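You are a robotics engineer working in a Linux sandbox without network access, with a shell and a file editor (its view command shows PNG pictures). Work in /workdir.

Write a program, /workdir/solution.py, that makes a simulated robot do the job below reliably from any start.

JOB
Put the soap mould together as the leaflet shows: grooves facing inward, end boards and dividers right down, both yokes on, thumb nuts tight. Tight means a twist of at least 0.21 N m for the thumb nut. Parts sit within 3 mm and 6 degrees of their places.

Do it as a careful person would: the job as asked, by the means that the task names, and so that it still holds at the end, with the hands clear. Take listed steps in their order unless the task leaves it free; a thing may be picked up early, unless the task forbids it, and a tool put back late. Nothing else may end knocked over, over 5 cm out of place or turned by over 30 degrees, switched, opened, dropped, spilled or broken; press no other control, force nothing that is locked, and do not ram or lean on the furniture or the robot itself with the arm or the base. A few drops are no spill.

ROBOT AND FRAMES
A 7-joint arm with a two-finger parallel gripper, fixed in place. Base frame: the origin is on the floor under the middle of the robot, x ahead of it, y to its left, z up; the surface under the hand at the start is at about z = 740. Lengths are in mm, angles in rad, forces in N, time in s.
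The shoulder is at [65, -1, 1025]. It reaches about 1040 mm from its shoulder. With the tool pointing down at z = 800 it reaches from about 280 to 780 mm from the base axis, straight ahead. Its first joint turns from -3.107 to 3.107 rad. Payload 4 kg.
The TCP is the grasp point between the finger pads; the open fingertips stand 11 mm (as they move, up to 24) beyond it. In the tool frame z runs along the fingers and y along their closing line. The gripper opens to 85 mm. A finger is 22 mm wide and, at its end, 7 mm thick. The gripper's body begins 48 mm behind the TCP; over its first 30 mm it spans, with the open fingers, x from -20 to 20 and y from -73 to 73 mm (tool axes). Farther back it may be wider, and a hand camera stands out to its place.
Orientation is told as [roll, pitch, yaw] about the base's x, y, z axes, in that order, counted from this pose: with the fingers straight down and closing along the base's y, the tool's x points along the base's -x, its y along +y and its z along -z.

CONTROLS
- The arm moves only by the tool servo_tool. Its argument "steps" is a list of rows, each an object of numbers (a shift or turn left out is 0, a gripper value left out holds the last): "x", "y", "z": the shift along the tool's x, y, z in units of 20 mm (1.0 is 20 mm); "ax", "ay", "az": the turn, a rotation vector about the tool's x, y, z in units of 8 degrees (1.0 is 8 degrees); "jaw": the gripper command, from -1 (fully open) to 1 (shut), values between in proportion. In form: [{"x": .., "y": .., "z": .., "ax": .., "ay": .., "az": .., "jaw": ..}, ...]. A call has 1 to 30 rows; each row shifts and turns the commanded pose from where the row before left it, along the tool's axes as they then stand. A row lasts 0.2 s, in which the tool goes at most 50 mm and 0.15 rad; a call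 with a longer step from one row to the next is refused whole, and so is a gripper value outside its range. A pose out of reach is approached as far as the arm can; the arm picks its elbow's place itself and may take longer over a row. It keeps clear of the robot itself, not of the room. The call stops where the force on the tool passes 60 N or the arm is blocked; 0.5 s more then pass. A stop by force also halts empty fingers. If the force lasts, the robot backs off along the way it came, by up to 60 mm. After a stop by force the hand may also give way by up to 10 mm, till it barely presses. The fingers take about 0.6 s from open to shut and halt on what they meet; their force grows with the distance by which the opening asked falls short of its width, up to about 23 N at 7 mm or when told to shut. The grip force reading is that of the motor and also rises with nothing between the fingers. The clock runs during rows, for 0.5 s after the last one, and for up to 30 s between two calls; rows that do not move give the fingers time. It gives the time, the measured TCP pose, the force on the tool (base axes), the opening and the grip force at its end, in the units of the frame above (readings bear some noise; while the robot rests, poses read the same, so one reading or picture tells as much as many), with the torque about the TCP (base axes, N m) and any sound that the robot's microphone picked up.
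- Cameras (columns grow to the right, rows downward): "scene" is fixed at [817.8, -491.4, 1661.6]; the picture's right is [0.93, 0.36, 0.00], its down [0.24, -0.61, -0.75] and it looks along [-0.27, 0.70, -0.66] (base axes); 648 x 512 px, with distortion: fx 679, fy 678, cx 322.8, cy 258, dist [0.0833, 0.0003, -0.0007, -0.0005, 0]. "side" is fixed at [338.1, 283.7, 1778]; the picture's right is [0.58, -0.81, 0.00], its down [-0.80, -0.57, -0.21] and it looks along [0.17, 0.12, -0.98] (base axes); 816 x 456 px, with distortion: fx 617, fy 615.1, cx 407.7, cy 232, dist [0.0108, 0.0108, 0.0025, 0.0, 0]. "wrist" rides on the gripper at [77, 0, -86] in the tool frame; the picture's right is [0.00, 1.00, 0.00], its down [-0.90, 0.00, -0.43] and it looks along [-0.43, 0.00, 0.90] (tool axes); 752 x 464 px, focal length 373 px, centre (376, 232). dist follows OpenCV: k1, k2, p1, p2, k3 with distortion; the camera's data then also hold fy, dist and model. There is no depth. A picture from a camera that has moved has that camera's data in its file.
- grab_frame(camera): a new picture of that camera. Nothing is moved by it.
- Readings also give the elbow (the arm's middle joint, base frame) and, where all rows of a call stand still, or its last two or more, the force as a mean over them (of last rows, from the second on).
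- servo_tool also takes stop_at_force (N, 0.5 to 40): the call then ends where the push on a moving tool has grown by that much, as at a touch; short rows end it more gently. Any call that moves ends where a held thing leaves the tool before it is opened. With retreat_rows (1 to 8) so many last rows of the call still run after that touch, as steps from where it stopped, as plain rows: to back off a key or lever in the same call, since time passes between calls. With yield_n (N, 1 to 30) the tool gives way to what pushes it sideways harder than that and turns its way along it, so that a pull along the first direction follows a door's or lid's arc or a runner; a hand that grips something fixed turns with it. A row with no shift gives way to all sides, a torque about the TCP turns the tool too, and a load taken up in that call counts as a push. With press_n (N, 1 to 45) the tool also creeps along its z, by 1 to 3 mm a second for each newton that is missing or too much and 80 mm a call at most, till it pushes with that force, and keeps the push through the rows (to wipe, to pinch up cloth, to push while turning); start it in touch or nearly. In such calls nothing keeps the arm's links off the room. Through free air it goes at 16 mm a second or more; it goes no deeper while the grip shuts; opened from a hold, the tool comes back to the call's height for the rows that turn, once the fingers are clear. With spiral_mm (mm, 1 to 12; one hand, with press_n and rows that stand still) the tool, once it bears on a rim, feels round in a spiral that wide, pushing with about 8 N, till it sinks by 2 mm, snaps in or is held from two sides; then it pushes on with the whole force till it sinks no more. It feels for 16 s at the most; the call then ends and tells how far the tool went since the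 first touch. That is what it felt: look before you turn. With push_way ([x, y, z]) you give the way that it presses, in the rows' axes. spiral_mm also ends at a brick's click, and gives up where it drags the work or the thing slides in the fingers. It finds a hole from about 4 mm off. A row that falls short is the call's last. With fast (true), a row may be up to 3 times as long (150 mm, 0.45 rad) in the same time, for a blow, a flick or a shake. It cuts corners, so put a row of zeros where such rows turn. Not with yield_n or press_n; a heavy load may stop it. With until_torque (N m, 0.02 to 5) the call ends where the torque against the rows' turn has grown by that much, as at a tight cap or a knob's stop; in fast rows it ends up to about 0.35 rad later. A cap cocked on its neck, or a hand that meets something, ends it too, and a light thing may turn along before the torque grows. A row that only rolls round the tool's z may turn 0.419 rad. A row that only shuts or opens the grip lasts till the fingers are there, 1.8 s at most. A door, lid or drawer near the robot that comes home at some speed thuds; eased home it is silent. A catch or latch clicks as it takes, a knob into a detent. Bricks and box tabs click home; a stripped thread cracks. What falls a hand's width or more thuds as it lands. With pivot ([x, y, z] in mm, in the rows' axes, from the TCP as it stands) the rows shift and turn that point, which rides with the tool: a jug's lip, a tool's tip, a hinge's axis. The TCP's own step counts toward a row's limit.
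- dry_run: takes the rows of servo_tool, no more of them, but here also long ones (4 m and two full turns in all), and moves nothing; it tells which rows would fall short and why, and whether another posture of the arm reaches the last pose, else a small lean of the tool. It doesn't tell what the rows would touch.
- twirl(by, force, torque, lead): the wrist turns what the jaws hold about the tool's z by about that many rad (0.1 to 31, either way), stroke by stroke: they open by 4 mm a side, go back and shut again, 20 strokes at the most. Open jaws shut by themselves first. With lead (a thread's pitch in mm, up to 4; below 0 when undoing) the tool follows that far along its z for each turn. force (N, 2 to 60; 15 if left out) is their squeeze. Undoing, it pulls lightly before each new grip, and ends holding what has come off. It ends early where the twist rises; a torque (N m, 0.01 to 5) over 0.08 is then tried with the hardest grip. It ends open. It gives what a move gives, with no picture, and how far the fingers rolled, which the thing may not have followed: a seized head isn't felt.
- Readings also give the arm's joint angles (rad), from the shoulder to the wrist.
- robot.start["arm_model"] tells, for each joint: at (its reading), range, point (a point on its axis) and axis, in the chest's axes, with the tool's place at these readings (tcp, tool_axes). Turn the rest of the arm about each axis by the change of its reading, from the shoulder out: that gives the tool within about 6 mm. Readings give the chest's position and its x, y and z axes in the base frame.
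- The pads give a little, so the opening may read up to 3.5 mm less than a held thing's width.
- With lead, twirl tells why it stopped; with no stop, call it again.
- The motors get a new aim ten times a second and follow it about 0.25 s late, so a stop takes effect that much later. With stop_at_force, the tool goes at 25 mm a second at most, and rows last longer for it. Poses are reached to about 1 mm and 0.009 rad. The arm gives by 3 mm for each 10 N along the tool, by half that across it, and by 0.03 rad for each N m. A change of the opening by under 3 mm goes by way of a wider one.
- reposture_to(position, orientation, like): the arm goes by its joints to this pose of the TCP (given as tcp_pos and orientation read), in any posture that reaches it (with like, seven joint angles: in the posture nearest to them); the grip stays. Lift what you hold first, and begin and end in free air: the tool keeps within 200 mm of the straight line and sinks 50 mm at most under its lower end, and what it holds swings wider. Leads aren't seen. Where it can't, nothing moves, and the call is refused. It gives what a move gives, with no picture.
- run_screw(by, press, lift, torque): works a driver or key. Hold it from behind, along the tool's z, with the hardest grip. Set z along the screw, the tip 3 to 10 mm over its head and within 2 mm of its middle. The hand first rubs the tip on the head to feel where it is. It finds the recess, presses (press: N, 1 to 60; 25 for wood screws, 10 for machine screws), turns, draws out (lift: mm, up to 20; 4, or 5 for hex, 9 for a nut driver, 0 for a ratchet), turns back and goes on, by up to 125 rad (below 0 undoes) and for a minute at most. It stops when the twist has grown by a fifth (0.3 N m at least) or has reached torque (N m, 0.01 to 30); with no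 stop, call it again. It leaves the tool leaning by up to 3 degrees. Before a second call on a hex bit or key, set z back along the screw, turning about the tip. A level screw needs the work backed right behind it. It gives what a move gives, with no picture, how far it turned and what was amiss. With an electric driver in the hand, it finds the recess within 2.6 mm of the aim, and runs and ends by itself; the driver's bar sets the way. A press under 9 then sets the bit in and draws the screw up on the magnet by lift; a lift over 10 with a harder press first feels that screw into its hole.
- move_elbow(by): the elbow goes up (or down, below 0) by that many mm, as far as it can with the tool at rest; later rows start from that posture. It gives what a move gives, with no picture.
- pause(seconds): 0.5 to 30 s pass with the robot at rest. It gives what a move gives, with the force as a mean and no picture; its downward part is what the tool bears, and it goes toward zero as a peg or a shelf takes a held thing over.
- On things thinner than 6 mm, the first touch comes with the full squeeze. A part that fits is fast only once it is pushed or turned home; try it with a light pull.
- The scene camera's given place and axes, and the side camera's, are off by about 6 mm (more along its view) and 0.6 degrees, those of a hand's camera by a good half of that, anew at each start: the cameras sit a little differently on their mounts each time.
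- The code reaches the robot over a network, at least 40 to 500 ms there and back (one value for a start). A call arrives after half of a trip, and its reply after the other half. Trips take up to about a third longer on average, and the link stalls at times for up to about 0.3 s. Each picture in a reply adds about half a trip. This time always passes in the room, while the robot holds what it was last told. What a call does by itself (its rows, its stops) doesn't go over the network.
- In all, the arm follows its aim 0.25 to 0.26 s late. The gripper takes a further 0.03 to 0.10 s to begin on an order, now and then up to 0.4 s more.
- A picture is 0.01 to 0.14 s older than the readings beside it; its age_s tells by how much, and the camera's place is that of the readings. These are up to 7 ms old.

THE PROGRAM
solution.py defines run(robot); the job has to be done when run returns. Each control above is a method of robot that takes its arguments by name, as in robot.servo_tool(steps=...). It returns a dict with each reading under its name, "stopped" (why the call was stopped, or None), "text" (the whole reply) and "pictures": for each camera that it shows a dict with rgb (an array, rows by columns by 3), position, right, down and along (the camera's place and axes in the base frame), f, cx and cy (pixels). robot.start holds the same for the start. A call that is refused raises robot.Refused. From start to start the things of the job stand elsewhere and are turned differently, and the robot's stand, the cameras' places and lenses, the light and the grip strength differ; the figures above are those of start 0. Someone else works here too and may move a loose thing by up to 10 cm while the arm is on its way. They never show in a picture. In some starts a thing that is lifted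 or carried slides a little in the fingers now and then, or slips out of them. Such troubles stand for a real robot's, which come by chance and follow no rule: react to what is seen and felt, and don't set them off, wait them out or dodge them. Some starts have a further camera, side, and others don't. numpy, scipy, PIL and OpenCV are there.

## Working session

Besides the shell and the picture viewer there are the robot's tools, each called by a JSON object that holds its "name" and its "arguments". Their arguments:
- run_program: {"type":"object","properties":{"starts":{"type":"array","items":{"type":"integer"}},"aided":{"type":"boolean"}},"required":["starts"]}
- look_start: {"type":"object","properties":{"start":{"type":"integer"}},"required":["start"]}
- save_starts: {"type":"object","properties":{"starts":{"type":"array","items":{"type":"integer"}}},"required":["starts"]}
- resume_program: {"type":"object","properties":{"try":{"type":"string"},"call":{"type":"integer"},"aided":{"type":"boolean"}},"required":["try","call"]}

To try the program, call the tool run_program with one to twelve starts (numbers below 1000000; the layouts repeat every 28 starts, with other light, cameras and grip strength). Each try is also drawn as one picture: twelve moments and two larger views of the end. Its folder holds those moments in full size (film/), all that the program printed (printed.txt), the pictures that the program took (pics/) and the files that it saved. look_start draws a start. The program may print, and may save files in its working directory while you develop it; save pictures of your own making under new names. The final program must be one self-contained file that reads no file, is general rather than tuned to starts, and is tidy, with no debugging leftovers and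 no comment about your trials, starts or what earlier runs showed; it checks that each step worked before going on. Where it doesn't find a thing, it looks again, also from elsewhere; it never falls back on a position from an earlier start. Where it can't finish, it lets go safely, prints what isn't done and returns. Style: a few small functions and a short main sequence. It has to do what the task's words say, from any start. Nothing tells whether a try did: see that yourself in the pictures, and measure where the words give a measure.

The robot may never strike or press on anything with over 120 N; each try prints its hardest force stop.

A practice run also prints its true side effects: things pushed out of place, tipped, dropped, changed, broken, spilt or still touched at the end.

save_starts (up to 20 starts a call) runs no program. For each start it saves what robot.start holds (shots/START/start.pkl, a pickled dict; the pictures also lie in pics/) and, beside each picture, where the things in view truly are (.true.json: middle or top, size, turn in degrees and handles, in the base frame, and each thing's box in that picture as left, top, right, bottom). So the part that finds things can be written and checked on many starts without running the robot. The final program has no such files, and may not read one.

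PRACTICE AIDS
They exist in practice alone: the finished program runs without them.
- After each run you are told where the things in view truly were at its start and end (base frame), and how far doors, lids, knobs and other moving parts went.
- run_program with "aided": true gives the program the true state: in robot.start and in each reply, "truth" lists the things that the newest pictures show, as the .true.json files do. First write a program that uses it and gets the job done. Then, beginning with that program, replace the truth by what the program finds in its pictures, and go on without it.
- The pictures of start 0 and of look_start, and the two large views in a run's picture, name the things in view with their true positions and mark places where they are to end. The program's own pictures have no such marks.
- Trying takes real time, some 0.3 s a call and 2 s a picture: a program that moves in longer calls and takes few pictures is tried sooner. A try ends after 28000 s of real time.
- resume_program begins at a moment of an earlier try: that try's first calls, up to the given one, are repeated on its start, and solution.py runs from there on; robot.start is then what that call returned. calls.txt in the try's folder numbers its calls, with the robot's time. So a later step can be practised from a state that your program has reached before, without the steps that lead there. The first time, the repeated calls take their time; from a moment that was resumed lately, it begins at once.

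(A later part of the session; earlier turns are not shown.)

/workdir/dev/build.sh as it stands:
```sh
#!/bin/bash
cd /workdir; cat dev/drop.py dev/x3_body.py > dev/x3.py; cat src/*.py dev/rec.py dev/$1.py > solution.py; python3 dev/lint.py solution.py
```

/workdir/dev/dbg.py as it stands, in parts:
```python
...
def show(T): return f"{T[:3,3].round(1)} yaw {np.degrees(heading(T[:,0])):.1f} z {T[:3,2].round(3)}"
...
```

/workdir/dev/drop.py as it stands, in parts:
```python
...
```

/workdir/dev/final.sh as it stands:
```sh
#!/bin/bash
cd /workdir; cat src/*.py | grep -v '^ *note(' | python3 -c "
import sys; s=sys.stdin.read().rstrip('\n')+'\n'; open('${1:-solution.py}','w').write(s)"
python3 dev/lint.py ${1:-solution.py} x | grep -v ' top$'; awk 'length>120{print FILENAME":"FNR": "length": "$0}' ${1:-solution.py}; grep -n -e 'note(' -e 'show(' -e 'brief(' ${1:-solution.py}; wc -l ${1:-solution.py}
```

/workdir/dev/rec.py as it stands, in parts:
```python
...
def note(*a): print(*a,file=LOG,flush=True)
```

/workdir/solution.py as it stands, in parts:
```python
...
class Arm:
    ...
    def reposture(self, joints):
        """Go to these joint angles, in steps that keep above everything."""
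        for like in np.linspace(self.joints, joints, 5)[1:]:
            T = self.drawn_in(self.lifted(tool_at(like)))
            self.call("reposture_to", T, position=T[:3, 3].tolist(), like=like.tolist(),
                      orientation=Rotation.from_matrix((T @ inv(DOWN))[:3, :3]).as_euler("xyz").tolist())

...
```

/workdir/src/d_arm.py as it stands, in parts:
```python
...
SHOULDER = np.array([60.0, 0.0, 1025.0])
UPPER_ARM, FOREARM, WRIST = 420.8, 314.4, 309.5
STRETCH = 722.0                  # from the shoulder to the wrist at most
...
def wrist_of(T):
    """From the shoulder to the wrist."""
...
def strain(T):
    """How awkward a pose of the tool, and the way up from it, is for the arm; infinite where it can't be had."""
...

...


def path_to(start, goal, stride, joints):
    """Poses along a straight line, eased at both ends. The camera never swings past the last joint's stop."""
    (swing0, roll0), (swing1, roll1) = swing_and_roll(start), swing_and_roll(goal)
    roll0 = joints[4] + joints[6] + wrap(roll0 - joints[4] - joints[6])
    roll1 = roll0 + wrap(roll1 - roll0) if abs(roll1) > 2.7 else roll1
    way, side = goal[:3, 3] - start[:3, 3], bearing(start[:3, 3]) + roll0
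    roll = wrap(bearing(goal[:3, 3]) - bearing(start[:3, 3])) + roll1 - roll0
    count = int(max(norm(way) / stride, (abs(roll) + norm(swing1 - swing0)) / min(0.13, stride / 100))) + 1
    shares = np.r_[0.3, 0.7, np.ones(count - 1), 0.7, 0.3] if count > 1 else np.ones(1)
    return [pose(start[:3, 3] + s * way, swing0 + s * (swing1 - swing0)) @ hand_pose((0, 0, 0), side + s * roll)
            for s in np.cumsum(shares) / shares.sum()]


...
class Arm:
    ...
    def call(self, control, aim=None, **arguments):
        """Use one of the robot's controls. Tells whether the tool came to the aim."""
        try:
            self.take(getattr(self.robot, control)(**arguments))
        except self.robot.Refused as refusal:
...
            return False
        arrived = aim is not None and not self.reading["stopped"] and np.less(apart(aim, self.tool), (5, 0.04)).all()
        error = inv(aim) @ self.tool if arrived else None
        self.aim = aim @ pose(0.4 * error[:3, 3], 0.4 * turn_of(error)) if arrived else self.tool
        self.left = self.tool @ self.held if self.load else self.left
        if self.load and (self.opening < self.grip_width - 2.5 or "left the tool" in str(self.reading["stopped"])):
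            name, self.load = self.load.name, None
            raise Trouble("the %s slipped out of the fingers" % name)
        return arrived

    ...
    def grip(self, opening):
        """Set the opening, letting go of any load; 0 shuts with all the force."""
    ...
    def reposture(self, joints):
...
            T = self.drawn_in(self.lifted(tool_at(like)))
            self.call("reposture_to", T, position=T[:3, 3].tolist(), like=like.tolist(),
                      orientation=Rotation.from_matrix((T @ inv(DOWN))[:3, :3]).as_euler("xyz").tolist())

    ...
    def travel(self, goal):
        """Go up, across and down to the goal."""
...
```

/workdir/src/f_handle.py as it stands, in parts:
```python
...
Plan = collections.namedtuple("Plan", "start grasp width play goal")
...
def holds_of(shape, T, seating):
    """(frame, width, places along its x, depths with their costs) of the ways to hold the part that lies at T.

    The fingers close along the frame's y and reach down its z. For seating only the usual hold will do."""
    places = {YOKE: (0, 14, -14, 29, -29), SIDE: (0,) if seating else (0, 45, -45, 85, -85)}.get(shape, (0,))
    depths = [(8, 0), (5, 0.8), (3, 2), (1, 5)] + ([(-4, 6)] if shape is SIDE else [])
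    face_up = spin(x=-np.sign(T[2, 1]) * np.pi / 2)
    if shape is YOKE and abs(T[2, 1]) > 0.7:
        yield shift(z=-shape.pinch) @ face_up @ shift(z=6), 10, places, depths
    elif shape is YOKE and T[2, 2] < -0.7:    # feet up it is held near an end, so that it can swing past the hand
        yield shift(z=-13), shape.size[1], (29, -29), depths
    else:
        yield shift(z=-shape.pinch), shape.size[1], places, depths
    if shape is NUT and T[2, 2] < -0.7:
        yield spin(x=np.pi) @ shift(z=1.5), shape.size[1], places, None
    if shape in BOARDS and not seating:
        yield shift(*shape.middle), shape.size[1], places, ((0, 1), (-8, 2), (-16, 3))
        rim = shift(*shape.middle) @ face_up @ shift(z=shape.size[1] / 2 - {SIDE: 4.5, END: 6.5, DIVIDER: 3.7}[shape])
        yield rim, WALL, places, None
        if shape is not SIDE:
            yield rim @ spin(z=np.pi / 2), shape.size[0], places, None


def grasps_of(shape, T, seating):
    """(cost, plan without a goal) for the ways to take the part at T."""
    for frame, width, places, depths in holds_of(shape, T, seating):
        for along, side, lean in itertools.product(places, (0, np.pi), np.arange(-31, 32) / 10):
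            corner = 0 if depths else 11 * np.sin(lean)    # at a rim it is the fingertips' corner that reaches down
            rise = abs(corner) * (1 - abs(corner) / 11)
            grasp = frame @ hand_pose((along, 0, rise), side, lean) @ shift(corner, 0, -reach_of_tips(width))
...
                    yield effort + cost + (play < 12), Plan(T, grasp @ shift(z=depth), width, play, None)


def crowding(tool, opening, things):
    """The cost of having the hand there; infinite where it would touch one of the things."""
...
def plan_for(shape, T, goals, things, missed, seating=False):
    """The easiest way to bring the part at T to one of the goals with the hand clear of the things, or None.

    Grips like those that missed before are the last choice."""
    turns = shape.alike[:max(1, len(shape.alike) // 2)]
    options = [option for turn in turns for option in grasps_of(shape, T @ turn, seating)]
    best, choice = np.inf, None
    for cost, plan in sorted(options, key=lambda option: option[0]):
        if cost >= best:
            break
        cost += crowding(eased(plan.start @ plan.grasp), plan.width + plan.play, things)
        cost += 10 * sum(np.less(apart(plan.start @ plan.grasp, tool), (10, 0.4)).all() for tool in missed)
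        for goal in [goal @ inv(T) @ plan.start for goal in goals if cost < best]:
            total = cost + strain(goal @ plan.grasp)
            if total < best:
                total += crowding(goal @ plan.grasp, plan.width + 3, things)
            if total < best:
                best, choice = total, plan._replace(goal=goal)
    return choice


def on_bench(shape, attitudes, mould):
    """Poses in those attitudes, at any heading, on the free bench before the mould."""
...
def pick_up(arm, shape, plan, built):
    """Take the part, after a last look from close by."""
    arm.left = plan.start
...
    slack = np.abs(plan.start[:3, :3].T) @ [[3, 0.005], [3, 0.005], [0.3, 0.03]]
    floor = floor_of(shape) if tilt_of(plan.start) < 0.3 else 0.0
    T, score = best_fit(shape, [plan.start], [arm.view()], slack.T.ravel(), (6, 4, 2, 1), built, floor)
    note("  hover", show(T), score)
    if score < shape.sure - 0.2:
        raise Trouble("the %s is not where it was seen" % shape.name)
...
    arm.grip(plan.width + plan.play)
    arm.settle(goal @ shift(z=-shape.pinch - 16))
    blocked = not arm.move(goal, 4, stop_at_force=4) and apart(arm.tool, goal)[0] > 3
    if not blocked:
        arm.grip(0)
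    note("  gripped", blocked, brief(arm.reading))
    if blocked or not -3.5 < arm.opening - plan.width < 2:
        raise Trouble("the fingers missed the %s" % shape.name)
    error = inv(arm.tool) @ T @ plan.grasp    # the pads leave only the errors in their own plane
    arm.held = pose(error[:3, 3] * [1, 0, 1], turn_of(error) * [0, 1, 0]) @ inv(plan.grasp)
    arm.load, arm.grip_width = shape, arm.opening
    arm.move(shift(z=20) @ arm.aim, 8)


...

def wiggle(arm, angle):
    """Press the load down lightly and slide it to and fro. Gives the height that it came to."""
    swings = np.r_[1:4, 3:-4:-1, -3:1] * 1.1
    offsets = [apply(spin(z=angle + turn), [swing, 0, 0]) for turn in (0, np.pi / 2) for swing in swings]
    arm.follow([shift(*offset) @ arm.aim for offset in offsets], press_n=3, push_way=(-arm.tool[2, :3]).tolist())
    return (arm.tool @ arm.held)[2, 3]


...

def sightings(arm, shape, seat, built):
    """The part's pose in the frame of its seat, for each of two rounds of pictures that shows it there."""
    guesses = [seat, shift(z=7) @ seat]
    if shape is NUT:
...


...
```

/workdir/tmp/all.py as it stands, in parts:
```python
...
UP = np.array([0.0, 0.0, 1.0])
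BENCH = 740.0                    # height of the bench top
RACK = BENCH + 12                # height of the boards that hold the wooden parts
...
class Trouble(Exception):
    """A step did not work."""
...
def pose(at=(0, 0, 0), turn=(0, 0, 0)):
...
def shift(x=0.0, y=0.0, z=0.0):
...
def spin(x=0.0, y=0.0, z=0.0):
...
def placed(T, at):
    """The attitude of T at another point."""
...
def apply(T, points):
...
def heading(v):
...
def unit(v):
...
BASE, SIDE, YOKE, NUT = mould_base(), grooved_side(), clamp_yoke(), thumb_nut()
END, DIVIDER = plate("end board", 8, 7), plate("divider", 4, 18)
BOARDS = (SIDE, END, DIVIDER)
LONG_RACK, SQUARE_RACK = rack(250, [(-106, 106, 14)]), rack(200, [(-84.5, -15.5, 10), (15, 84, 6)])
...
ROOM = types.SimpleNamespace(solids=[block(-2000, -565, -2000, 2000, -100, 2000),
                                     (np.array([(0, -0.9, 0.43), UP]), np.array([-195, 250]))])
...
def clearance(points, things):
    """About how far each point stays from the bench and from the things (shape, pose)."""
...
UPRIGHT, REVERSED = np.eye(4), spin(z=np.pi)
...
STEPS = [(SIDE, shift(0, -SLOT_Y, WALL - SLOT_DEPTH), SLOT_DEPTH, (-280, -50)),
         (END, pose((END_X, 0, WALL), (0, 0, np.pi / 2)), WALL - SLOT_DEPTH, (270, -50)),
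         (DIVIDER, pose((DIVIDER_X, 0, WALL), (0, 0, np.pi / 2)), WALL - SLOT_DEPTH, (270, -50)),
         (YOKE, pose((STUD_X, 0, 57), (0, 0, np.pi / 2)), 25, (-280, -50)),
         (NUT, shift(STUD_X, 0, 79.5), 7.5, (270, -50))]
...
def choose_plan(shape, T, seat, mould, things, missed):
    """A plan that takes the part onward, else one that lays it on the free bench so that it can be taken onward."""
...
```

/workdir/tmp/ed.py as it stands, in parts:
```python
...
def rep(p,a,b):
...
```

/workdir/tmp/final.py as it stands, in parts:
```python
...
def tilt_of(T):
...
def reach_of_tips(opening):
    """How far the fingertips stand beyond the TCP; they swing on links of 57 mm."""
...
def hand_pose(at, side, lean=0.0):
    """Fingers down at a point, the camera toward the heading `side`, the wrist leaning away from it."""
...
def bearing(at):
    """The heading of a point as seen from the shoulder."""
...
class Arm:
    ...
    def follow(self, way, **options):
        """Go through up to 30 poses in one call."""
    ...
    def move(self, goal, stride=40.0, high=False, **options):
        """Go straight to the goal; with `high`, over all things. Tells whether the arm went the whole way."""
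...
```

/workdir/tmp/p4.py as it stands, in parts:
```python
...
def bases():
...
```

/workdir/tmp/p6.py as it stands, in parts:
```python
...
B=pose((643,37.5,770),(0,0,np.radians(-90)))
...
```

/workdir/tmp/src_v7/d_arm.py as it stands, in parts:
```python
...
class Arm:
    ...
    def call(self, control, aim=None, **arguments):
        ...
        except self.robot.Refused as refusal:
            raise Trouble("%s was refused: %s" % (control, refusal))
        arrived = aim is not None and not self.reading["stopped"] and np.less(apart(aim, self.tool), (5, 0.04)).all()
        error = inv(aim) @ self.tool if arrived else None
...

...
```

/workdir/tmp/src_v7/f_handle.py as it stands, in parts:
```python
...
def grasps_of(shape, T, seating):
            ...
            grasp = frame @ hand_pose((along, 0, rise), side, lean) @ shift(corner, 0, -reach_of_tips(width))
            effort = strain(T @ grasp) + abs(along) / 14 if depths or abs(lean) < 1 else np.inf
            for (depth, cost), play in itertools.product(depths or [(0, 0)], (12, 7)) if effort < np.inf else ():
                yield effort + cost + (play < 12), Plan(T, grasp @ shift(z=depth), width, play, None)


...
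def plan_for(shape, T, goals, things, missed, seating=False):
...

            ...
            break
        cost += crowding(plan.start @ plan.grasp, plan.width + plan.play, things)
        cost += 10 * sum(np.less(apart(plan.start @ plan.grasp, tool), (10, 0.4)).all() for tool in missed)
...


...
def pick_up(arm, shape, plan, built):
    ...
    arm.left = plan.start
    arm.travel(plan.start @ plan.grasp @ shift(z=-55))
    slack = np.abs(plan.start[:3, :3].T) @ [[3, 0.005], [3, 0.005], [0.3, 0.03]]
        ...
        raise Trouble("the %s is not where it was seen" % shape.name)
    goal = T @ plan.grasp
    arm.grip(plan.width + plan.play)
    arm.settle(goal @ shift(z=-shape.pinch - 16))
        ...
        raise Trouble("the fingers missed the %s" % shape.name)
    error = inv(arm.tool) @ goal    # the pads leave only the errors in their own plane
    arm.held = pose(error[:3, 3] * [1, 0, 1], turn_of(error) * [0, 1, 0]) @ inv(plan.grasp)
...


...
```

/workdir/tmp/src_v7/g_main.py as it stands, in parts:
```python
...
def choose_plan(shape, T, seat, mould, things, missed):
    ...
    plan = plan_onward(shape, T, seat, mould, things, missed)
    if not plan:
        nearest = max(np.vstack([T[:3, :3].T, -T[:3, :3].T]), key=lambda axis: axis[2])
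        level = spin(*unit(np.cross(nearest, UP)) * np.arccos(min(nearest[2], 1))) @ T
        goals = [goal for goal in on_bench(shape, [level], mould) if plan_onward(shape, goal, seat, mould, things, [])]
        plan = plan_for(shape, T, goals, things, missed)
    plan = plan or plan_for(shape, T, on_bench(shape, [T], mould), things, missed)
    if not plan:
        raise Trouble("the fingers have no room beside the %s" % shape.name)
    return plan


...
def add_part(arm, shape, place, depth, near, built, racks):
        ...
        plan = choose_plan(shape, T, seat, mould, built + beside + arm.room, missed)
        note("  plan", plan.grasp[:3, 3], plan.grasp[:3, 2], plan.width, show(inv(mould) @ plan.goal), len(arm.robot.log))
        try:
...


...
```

```bash
cd /workdir; python3 - <<'E'
import sys; sys.path.insert(0,'tmp')
from ed import *
p='src/d_arm.py'
rep(p,'''            raise Trouble("%s was refused: %s" % (control, refusal))
''','''            print("%s was refused: %s" % (control, refusal))
            return False
''')
rep(p,'''        """Go to these joint angles, in steps that keep above everything."""
        for like in np.linspace(self.joints, joints, 5)[1:]:''','''        """Go toward these joint angles in short steps that keep above everything."""
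        for like in np.linspace(self.joints, joints, int(np.abs(joints - self.joints).max() / 0.3) + 2)[1:]:''')
rep(p,'''def path_to(''','''def eased(T):
    """T, leant a little about the fingertips if it is out of the arm's reach otherwise."""
    angle = np.clip(1.3 * (norm(wrist_of(T) + 30 * UP) - STRETCH) / WRIST, 0, 0.2)
    tips = T @ shift(z=20)
    return placed(spin(*angle * unit(np.cross(wrist_of(T), UP))) @ tips, tips[:3, 3]) @ shift(z=-20) if angle else T


def path_to(''')
p='src/f_handle.py'
rep(p,'''            effort = strain(T @ grasp) + abs(along) / 14 if depths or abs(lean) < 1 else np.inf
            for (depth, cost), play in itertools.product(depths or [(0, 0)], (12, 7)) if effort < np.inf else ():
                yield effort + cost + (play < 12), Plan(T, grasp @ shift(z=depth), width, play, None)
''','''            tool = eased(T @ grasp)
            effort = strain(tool) + abs(along) / 14 + 60 * norm((tool - T @ grasp)[:3, 2])
            if effort < np.inf and (depths or abs(lean) < 1):
                for (depth, cost), play in itertools.product(depths or [(0, 0)], (12, 7)):
                    yield effort + cost + (play < 12), Plan(T, grasp @ shift(z=depth), width, play, None)
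''')
rep(p,'''crowding(plan.start @ plan.grasp, plan.width''','''crowding(eased(plan.start @ plan.grasp), plan.width''')
rep(p,'''    arm.travel(plan.start @ plan.grasp @ shift(z=-55))''','''    arm.travel(eased(plan.start @ plan.grasp) @ shift(z=-55))''')
rep(p,'''    goal = T @ plan.grasp
    arm.grip(plan.width''','''    goal = eased(T @ plan.grasp)
    arm.grip(plan.width''')
rep(p,'''    error = inv(arm.tool) @ goal    # the pads''','''    error = inv(arm.tool) @ T @ plan.grasp    # the pads''')
E
cat >> tmp/p6.py <<'E'
t0=time.time(); p=choose_plan(YOKE,T,B@STEPS[3][1],B,things,[]); print(p.grasp[:3,3],(p.start@p.grasp)[:3,2],eased(p.start@p.grasp)[:3,2],show(inv(B)@p.goal),time.time()-t0)
E
python3 tmp/p6.py | cut -c1-200 | sed -n '1,8p;$p'
```

```text
[549.8 504.6 747.5] yaw 131.5 z [ 0.   -0.15 -0.99] [-467.1  -93.2  -22.5] yaw -138.5 z [ 0.15 -0.   -0.99]
448
7.3 [ 22.    0.  -27.8] [-0.28  0.18 -0.94] 12 [np.float64(4.5), np.float64(-16.3), np.float64(4.5)]
7.3 [ 20.56   0.   -27.03] [-0.34  0.26 -0.91] 12 [np.float64(3.7), np.float64(-7.5), np.float64(3.7)]
7.4 [ 22.    0.  -27.8] [-0.28  0.18 -0.94] 12 [np.float64(4.5), np.float64(4.5), np.float64(4.5)]
7.4 [ 20.56   0.   -27.03] [-0.34  0.26 -0.91] 12 [np.float64(3.7), np.float64(3.7), np.float64(3.7)]
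7.5 [ 23.51   0.   -28.43] [-0.22  0.11 -0.97] 12 [np.float64(5.3), np.float64(-24.4), np.float64(5.3)]
7.6 [ 23.51   0.   -28.43] [-0.22  0.11 -0.97] 12 [np.float64(5.3), np.float64(5.3), np.float64(5.3)]
[-31.31   0.   -29.21] [-0.09 -0.04 -0.99] [-0.04  0.01 -1.  ] [   0. -160.  -30.] yaw 41.2 z [-0.  0. -1.] 7.341108083724976
```

```bash
cd /workdir; cat > tmp/p8.py <<'E'
import sys; sys.path.insert(0,'tmp')
from p4 import *
Bs=bases(); rng=np.random.default_rng(int(sys.argv[1]))
ATT={SIDE:[spin(x=np.pi/2),spin(x=-np.pi/2)],END:[spin(x=np.pi/2)],DIVIDER:[spin(x=np.pi/2)],YOKE:[np.eye(4),spin(x=np.pi),spin(x=np.pi/2)],NUT:[np.eye(4),spin(x=np.pi),spin(x=np.pi/2)]}
HOME={SIDE:(-292,40),END:(214,40),DIVIDER:(314,40),YOKE:(-350,-80),NUT:(230,-90)}
for shape in ATT:
    bad=[]; n=60
    for k in range(n):
        s,B=Bs[rng.integers(len(Bs))]
        things=[(BASE,B),(ROOM,B),(LONG_RACK,B@shift(-292,14,-18)),(SQUARE_RACK,B@shift(264,12,-18))]
        while True:
            u=max(0,rng.uniform(-0.6,1)); x,y=np.array(HOME[shape])*(1-u)+rng.normal(0,60,2)
            T=B@pose((x,y,0),(0,0,rng.uniform(0,6.3)))@ATT[shape][rng.integers(len(ATT[shape]))]@shift(*-shape.middle)
            T=shift(z=BENCH+0.1-apply(T,shape.points)[:,2].min())@T
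            if clearance(apply(T,shape.points),things).min()>0: break
            T=shift(z=12)@T
            c=clearance(apply(T,shape.points),things)
            low=apply(T,shape.points)[:,2]<RACK+0.5
            if c.min()>0 and (c[low]<0.5).mean()>0.6: break
        O=[o for turn in shape.alike[:max(1,len(shape.alike)//2)] for o in grasps_of(shape,T@turn,False)]
        if not any(crowding(eased(p.start@p.grasp),p.width+p.play,things)<np.inf for c,p in sorted(O,key=lambda o:o[0])):
            bad.append((round(x),round(y),round(norm(T[:2,3]-SHOULDER[:2])),len(O),round(np.degrees(heading((inv(B)@T)[:,0]))),round(T[2,2])))
    print(shape.name,len(bad),'of',n,bad,flush=True)
E
timeout 550 python3 tmp/p8.py 1
```

```text
grooved side 0 of 60 []
end board 0 of 60 []
divider 0 of 60 []
clamp yoke 0 of 60 []
thumb nut 0 of 60 []
```

```bash
cd /workdir; bash dev/build.sh full | grep -v ' top$'; bash dev/final.sh tmp/final.py; rm -rf runs/0[01]*/pics runs/02[0-9]*/pics; du -sh runs
```

```text
unused {'run'}
1259 tmp/final.py
7.6G	runs
```

{"name": "run_program", "arguments": {"starts": [113,115,116,117], "aided": true}}

```text
start 113: the program ran to its end; ended at 524 s after 208 calls; force stops 0; side effects: none; picture: runs/038_start113/film.png
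truly, at the start (base frame, mm): grooved side middle [657.0, 349.0, 771.0], turned -87.0 degrees; end board middle [658.0, -177.0, 771.0], turned -90.0 degrees; divider middle [658.0, -277.0, 771.0], turned -90.0 degrees; clamp yoke middle [518.0, 476.0, 755.0], turned -37.0 degrees; grooved side middle [712.0, 352.0, 771.0], turned 93.0 degrees; end board middle [713.0, -177.0, 771.0], turned -90.0 degrees; divider middle [713.0, -277.0, 771.0], turned -90.0 degrees; clamp yoke middle [605.0, 251.0, 757.0], turned -59.0 degrees; thumb nut middle [540.0, -108.0, 747.0], turned 162.0 degrees; thumb nut middle [542.0, -284.0, 754.0], turned -96.0 degrees; dividers board middle [658.0, -227.0, 746.0], turned -90.0 degrees
truly, at the end (base frame, mm): grooved side middle [679.0, 38.0, 790.0], turned 90.0 degrees; end board middle [658.0, -178.0, 771.0], turned -90.0 degrees; divider middle [658.0, -277.0, 771.0], turned -90.0 degrees; clamp yoke middle [518.0, 476.0, 755.0], turned -37.0 degrees; grooved side middle [607.0, 37.0, 790.0], turned -90.0 degrees; end board middle [686.0, -129.0, 756.0], turned -65.0 degrees; divider middle [713.0, -277.0, 771.0], turned -90.0 degrees; clamp yoke middle [605.0, 251.0, 757.0], turned -59.0 degrees; thumb nut middle [540.0, -108.0, 747.0], turned 162.0 degrees; thumb nut middle [542.0, -284.0, 754.0], turned -96.0 degrees; dividers board middle [658.0, -227.0, 746.0], turned -90.0 degrees; mould base middle [643.0, 38.0, 791.0], turned -90.0 degrees; mould leaflet middle [954.0, 55.0, 873.0], turned -94.0 degrees
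Trying again: the grooved side slipped out of the fingers
Trying again: the end board slipped out of the fingers
Stopped: the fingers have no room beside the end board. Not done: the first end board, the second end board, the first divider, the second divider, the first clamp yoke, the second clamp yoke, the first thumb nut, the second thumb nut.

start 115: the program ran to its end; ended at 1119 s after 368 calls; force stops 0; side effects: none; picture: runs/038_start115/film.png
truly, at the start (base frame, mm): grooved side middle [700.0, -171.0, 771.0], turned -136.0 degrees; end board middle [340.0, -520.0, 771.0], turned -135.0 degrees; divider middle [269.0, -590.0, 771.0], turned -135.0 degrees; clamp yoke middle [726.0, -32.0, 753.0], turned 177.0 degrees; grooved side middle [738.0, -211.0, 771.0], turned 44.0 degrees; end board middle [379.0, -559.0, 771.0], turned -135.0 degrees; divider middle [308.0, -629.0, 771.0], turned -135.0 degrees; clamp yoke middle [588.0, -154.0, 760.0], turned -125.0 degrees; thumb nut middle [301.0, -426.0, 759.0], turned -3.0 degrees; thumb nut middle [223.0, -520.0, 759.0], turned -144.0 degrees; dividers board middle [305.0, -555.0, 746.0], turned -135.0 degrees; mould base middle [482.0, -357.0, 791.0], turned -135.0 degrees
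truly, at the end (base frame, mm): grooved side middle [455.0, -331.0, 789.0], turned -135.0 degrees; end board middle [527.0, -312.0, 797.0], turned -45.0 degrees; divider middle [465.0, -372.0, 797.0], turned -45.0 degrees; clamp yoke middle [418.0, -419.0, 818.0], turned 135.0 degrees; grooved side middle [507.0, -382.0, 789.0], turned 45.0 degrees; end board middle [436.0, -402.0, 797.0], turned -45.0 degrees; divider middle [497.0, -342.0, 797.0], turned -45.0 degrees; clamp yoke middle [545.0, -293.0, 818.0], turned 135.0 degrees; thumb nut middle [545.0, -293.0, 834.0], turned -11.0 degrees; thumb nut middle [417.0, -420.0, 834.0], turned -176.0 degrees; mould base middle [481.0, -357.0, 791.0], turned -135.0 degrees; dividers board middle [304.0, -554.0, 746.0], turned -135.0 degrees; mould leaflet middle [697.0, -579.0, 873.0], turned -134.0 degrees; sides board middle [700.0, -171.0, 746.0], turned -136.0 degrees
The mould is together and both thumb nuts are tight.

start 116: the program ran to its end; ended at 1191 s after 371 calls; force stops 0; side effects: none; picture: runs/038_start116/film.png
truly, at the start (base frame, mm): grooved side middle [623.0, -235.0, 771.0], turned -142.0 degrees; end board middle [234.0, -626.0, 771.0], turned -135.0 degrees; divider middle [163.0, -697.0, 771.0], turned -135.0 degrees; clamp yoke middle [592.0, -126.0, 755.0], turned 99.0 degrees; grooved side middle [657.0, -278.0, 771.0], turned 38.0 degrees; end board middle [273.0, -665.0, 771.0], turned -135.0 degrees; divider middle [202.0, -735.0, 771.0], turned -135.0 degrees; clamp yoke middle [488.0, -247.0, 756.0], turned 125.0 degrees; thumb nut middle [150.0, -550.0, 750.0], turned -97.0 degrees; thumb nut middle [95.0, -583.0, 747.0], turned 46.0 degrees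; mould base middle [375.0, -463.0, 791.0], turned -135.0 degrees; sides board middle [623.0, -235.0, 746.0], turned -142.0 degrees
truly, at the end (base frame, mm): grooved side middle [401.0, -488.0, 789.0], turned 45.0 degrees; end board middle [420.0, -417.0, 797.0], turned -45.0 degrees; divider middle [361.0, -478.0, 797.0], turned -45.0 degrees; clamp yoke middle [312.0, -526.0, 818.0], turned 135.0 degrees; grooved side middle [350.0, -437.0, 789.0], turned -135.0 degrees; end board middle [330.0, -508.0, 797.0], turned -45.0 degrees; divider middle [391.0, -448.0, 797.0], turned -45.0 degrees; clamp yoke middle [439.0, -399.0, 818.0], turned 135.0 degrees; thumb nut middle [439.0, -399.0, 834.0], turned -152.0 degrees; thumb nut middle [312.0, -527.0, 834.0], turned 61.0 degrees; mould base middle [375.0, -463.0, 791.0], turned -135.0 degrees; dividers board middle [199.0, -662.0, 746.0], turned -135.0 degrees; mould leaflet middle [598.0, -686.0, 873.0], turned -135.0 degrees
Trying again: the thumb nut is not where it was seen
The mould is together and both thumb nuts are tight.

start 117: the program ran to its end; ended at 1211 s after 379 calls; force stops 0; side effects: none; picture: runs/038_start117/film.png
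truly, at the start (base frame, mm): grooved side middle [626.0, -233.0, 771.0], turned -135.0 degrees; end board middle [269.0, -590.0, 771.0], turned -135.0 degrees; divider middle [199.0, -661.0, 771.0], turned -135.0 degrees; clamp yoke middle [661.0, -47.0, 748.0], turned -58.0 degrees; grooved side middle [665.0, -272.0, 771.0], turned 45.0 degrees; end board middle [308.0, -629.0, 771.0], turned -135.0 degrees; divider middle [238.0, -700.0, 771.0], turned -135.0 degrees; clamp yoke middle [529.0, -191.0, 755.0], turned -30.0 degrees; thumb nut middle [190.0, -547.0, 759.0], turned -47.0 degrees; thumb nut middle [90.0, -566.0, 747.0], turned -175.0 degrees; mould base middle [411.0, -428.0, 791.0], turned -135.0 degrees; dividers board middle [234.0, -626.0, 746.0], turned -135.0 degrees
truly, at the end (base frame, mm): grooved side middle [385.0, -402.0, 789.0], turned -135.0 degrees; end board middle [365.0, -473.0, 797.0], turned -45.0 degrees; divider middle [395.0, -443.0, 797.0], turned -45.0 degrees; clamp yoke middle [474.0, -364.0, 818.0], turned -45.0 degrees; grooved side middle [436.0, -453.0, 789.0], turned 45.0 degrees; end board middle [455.0, -382.0, 797.0], turned -45.0 degrees; divider middle [426.0, -413.0, 797.0], turned -45.0 degrees; clamp yoke middle [347.0, -490.0, 818.0], turned -45.0 degrees; thumb nut middle [347.0, -491.0, 834.0], turned -84.0 degrees; thumb nut middle [474.0, -364.0, 834.0], turned -158.0 degrees; mould base middle [410.0, -428.0, 791.0], turned -135.0 degrees; dividers board middle [232.0, -624.0, 746.0], turned -135.0 degrees; mould leaflet middle [653.0, -627.0, 873.0], turned -134.0 degrees; sides board middle [626.0, -233.0, 746.0], turned -135.0 degrees
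The mould is together and both thumb nuts are tight.
```

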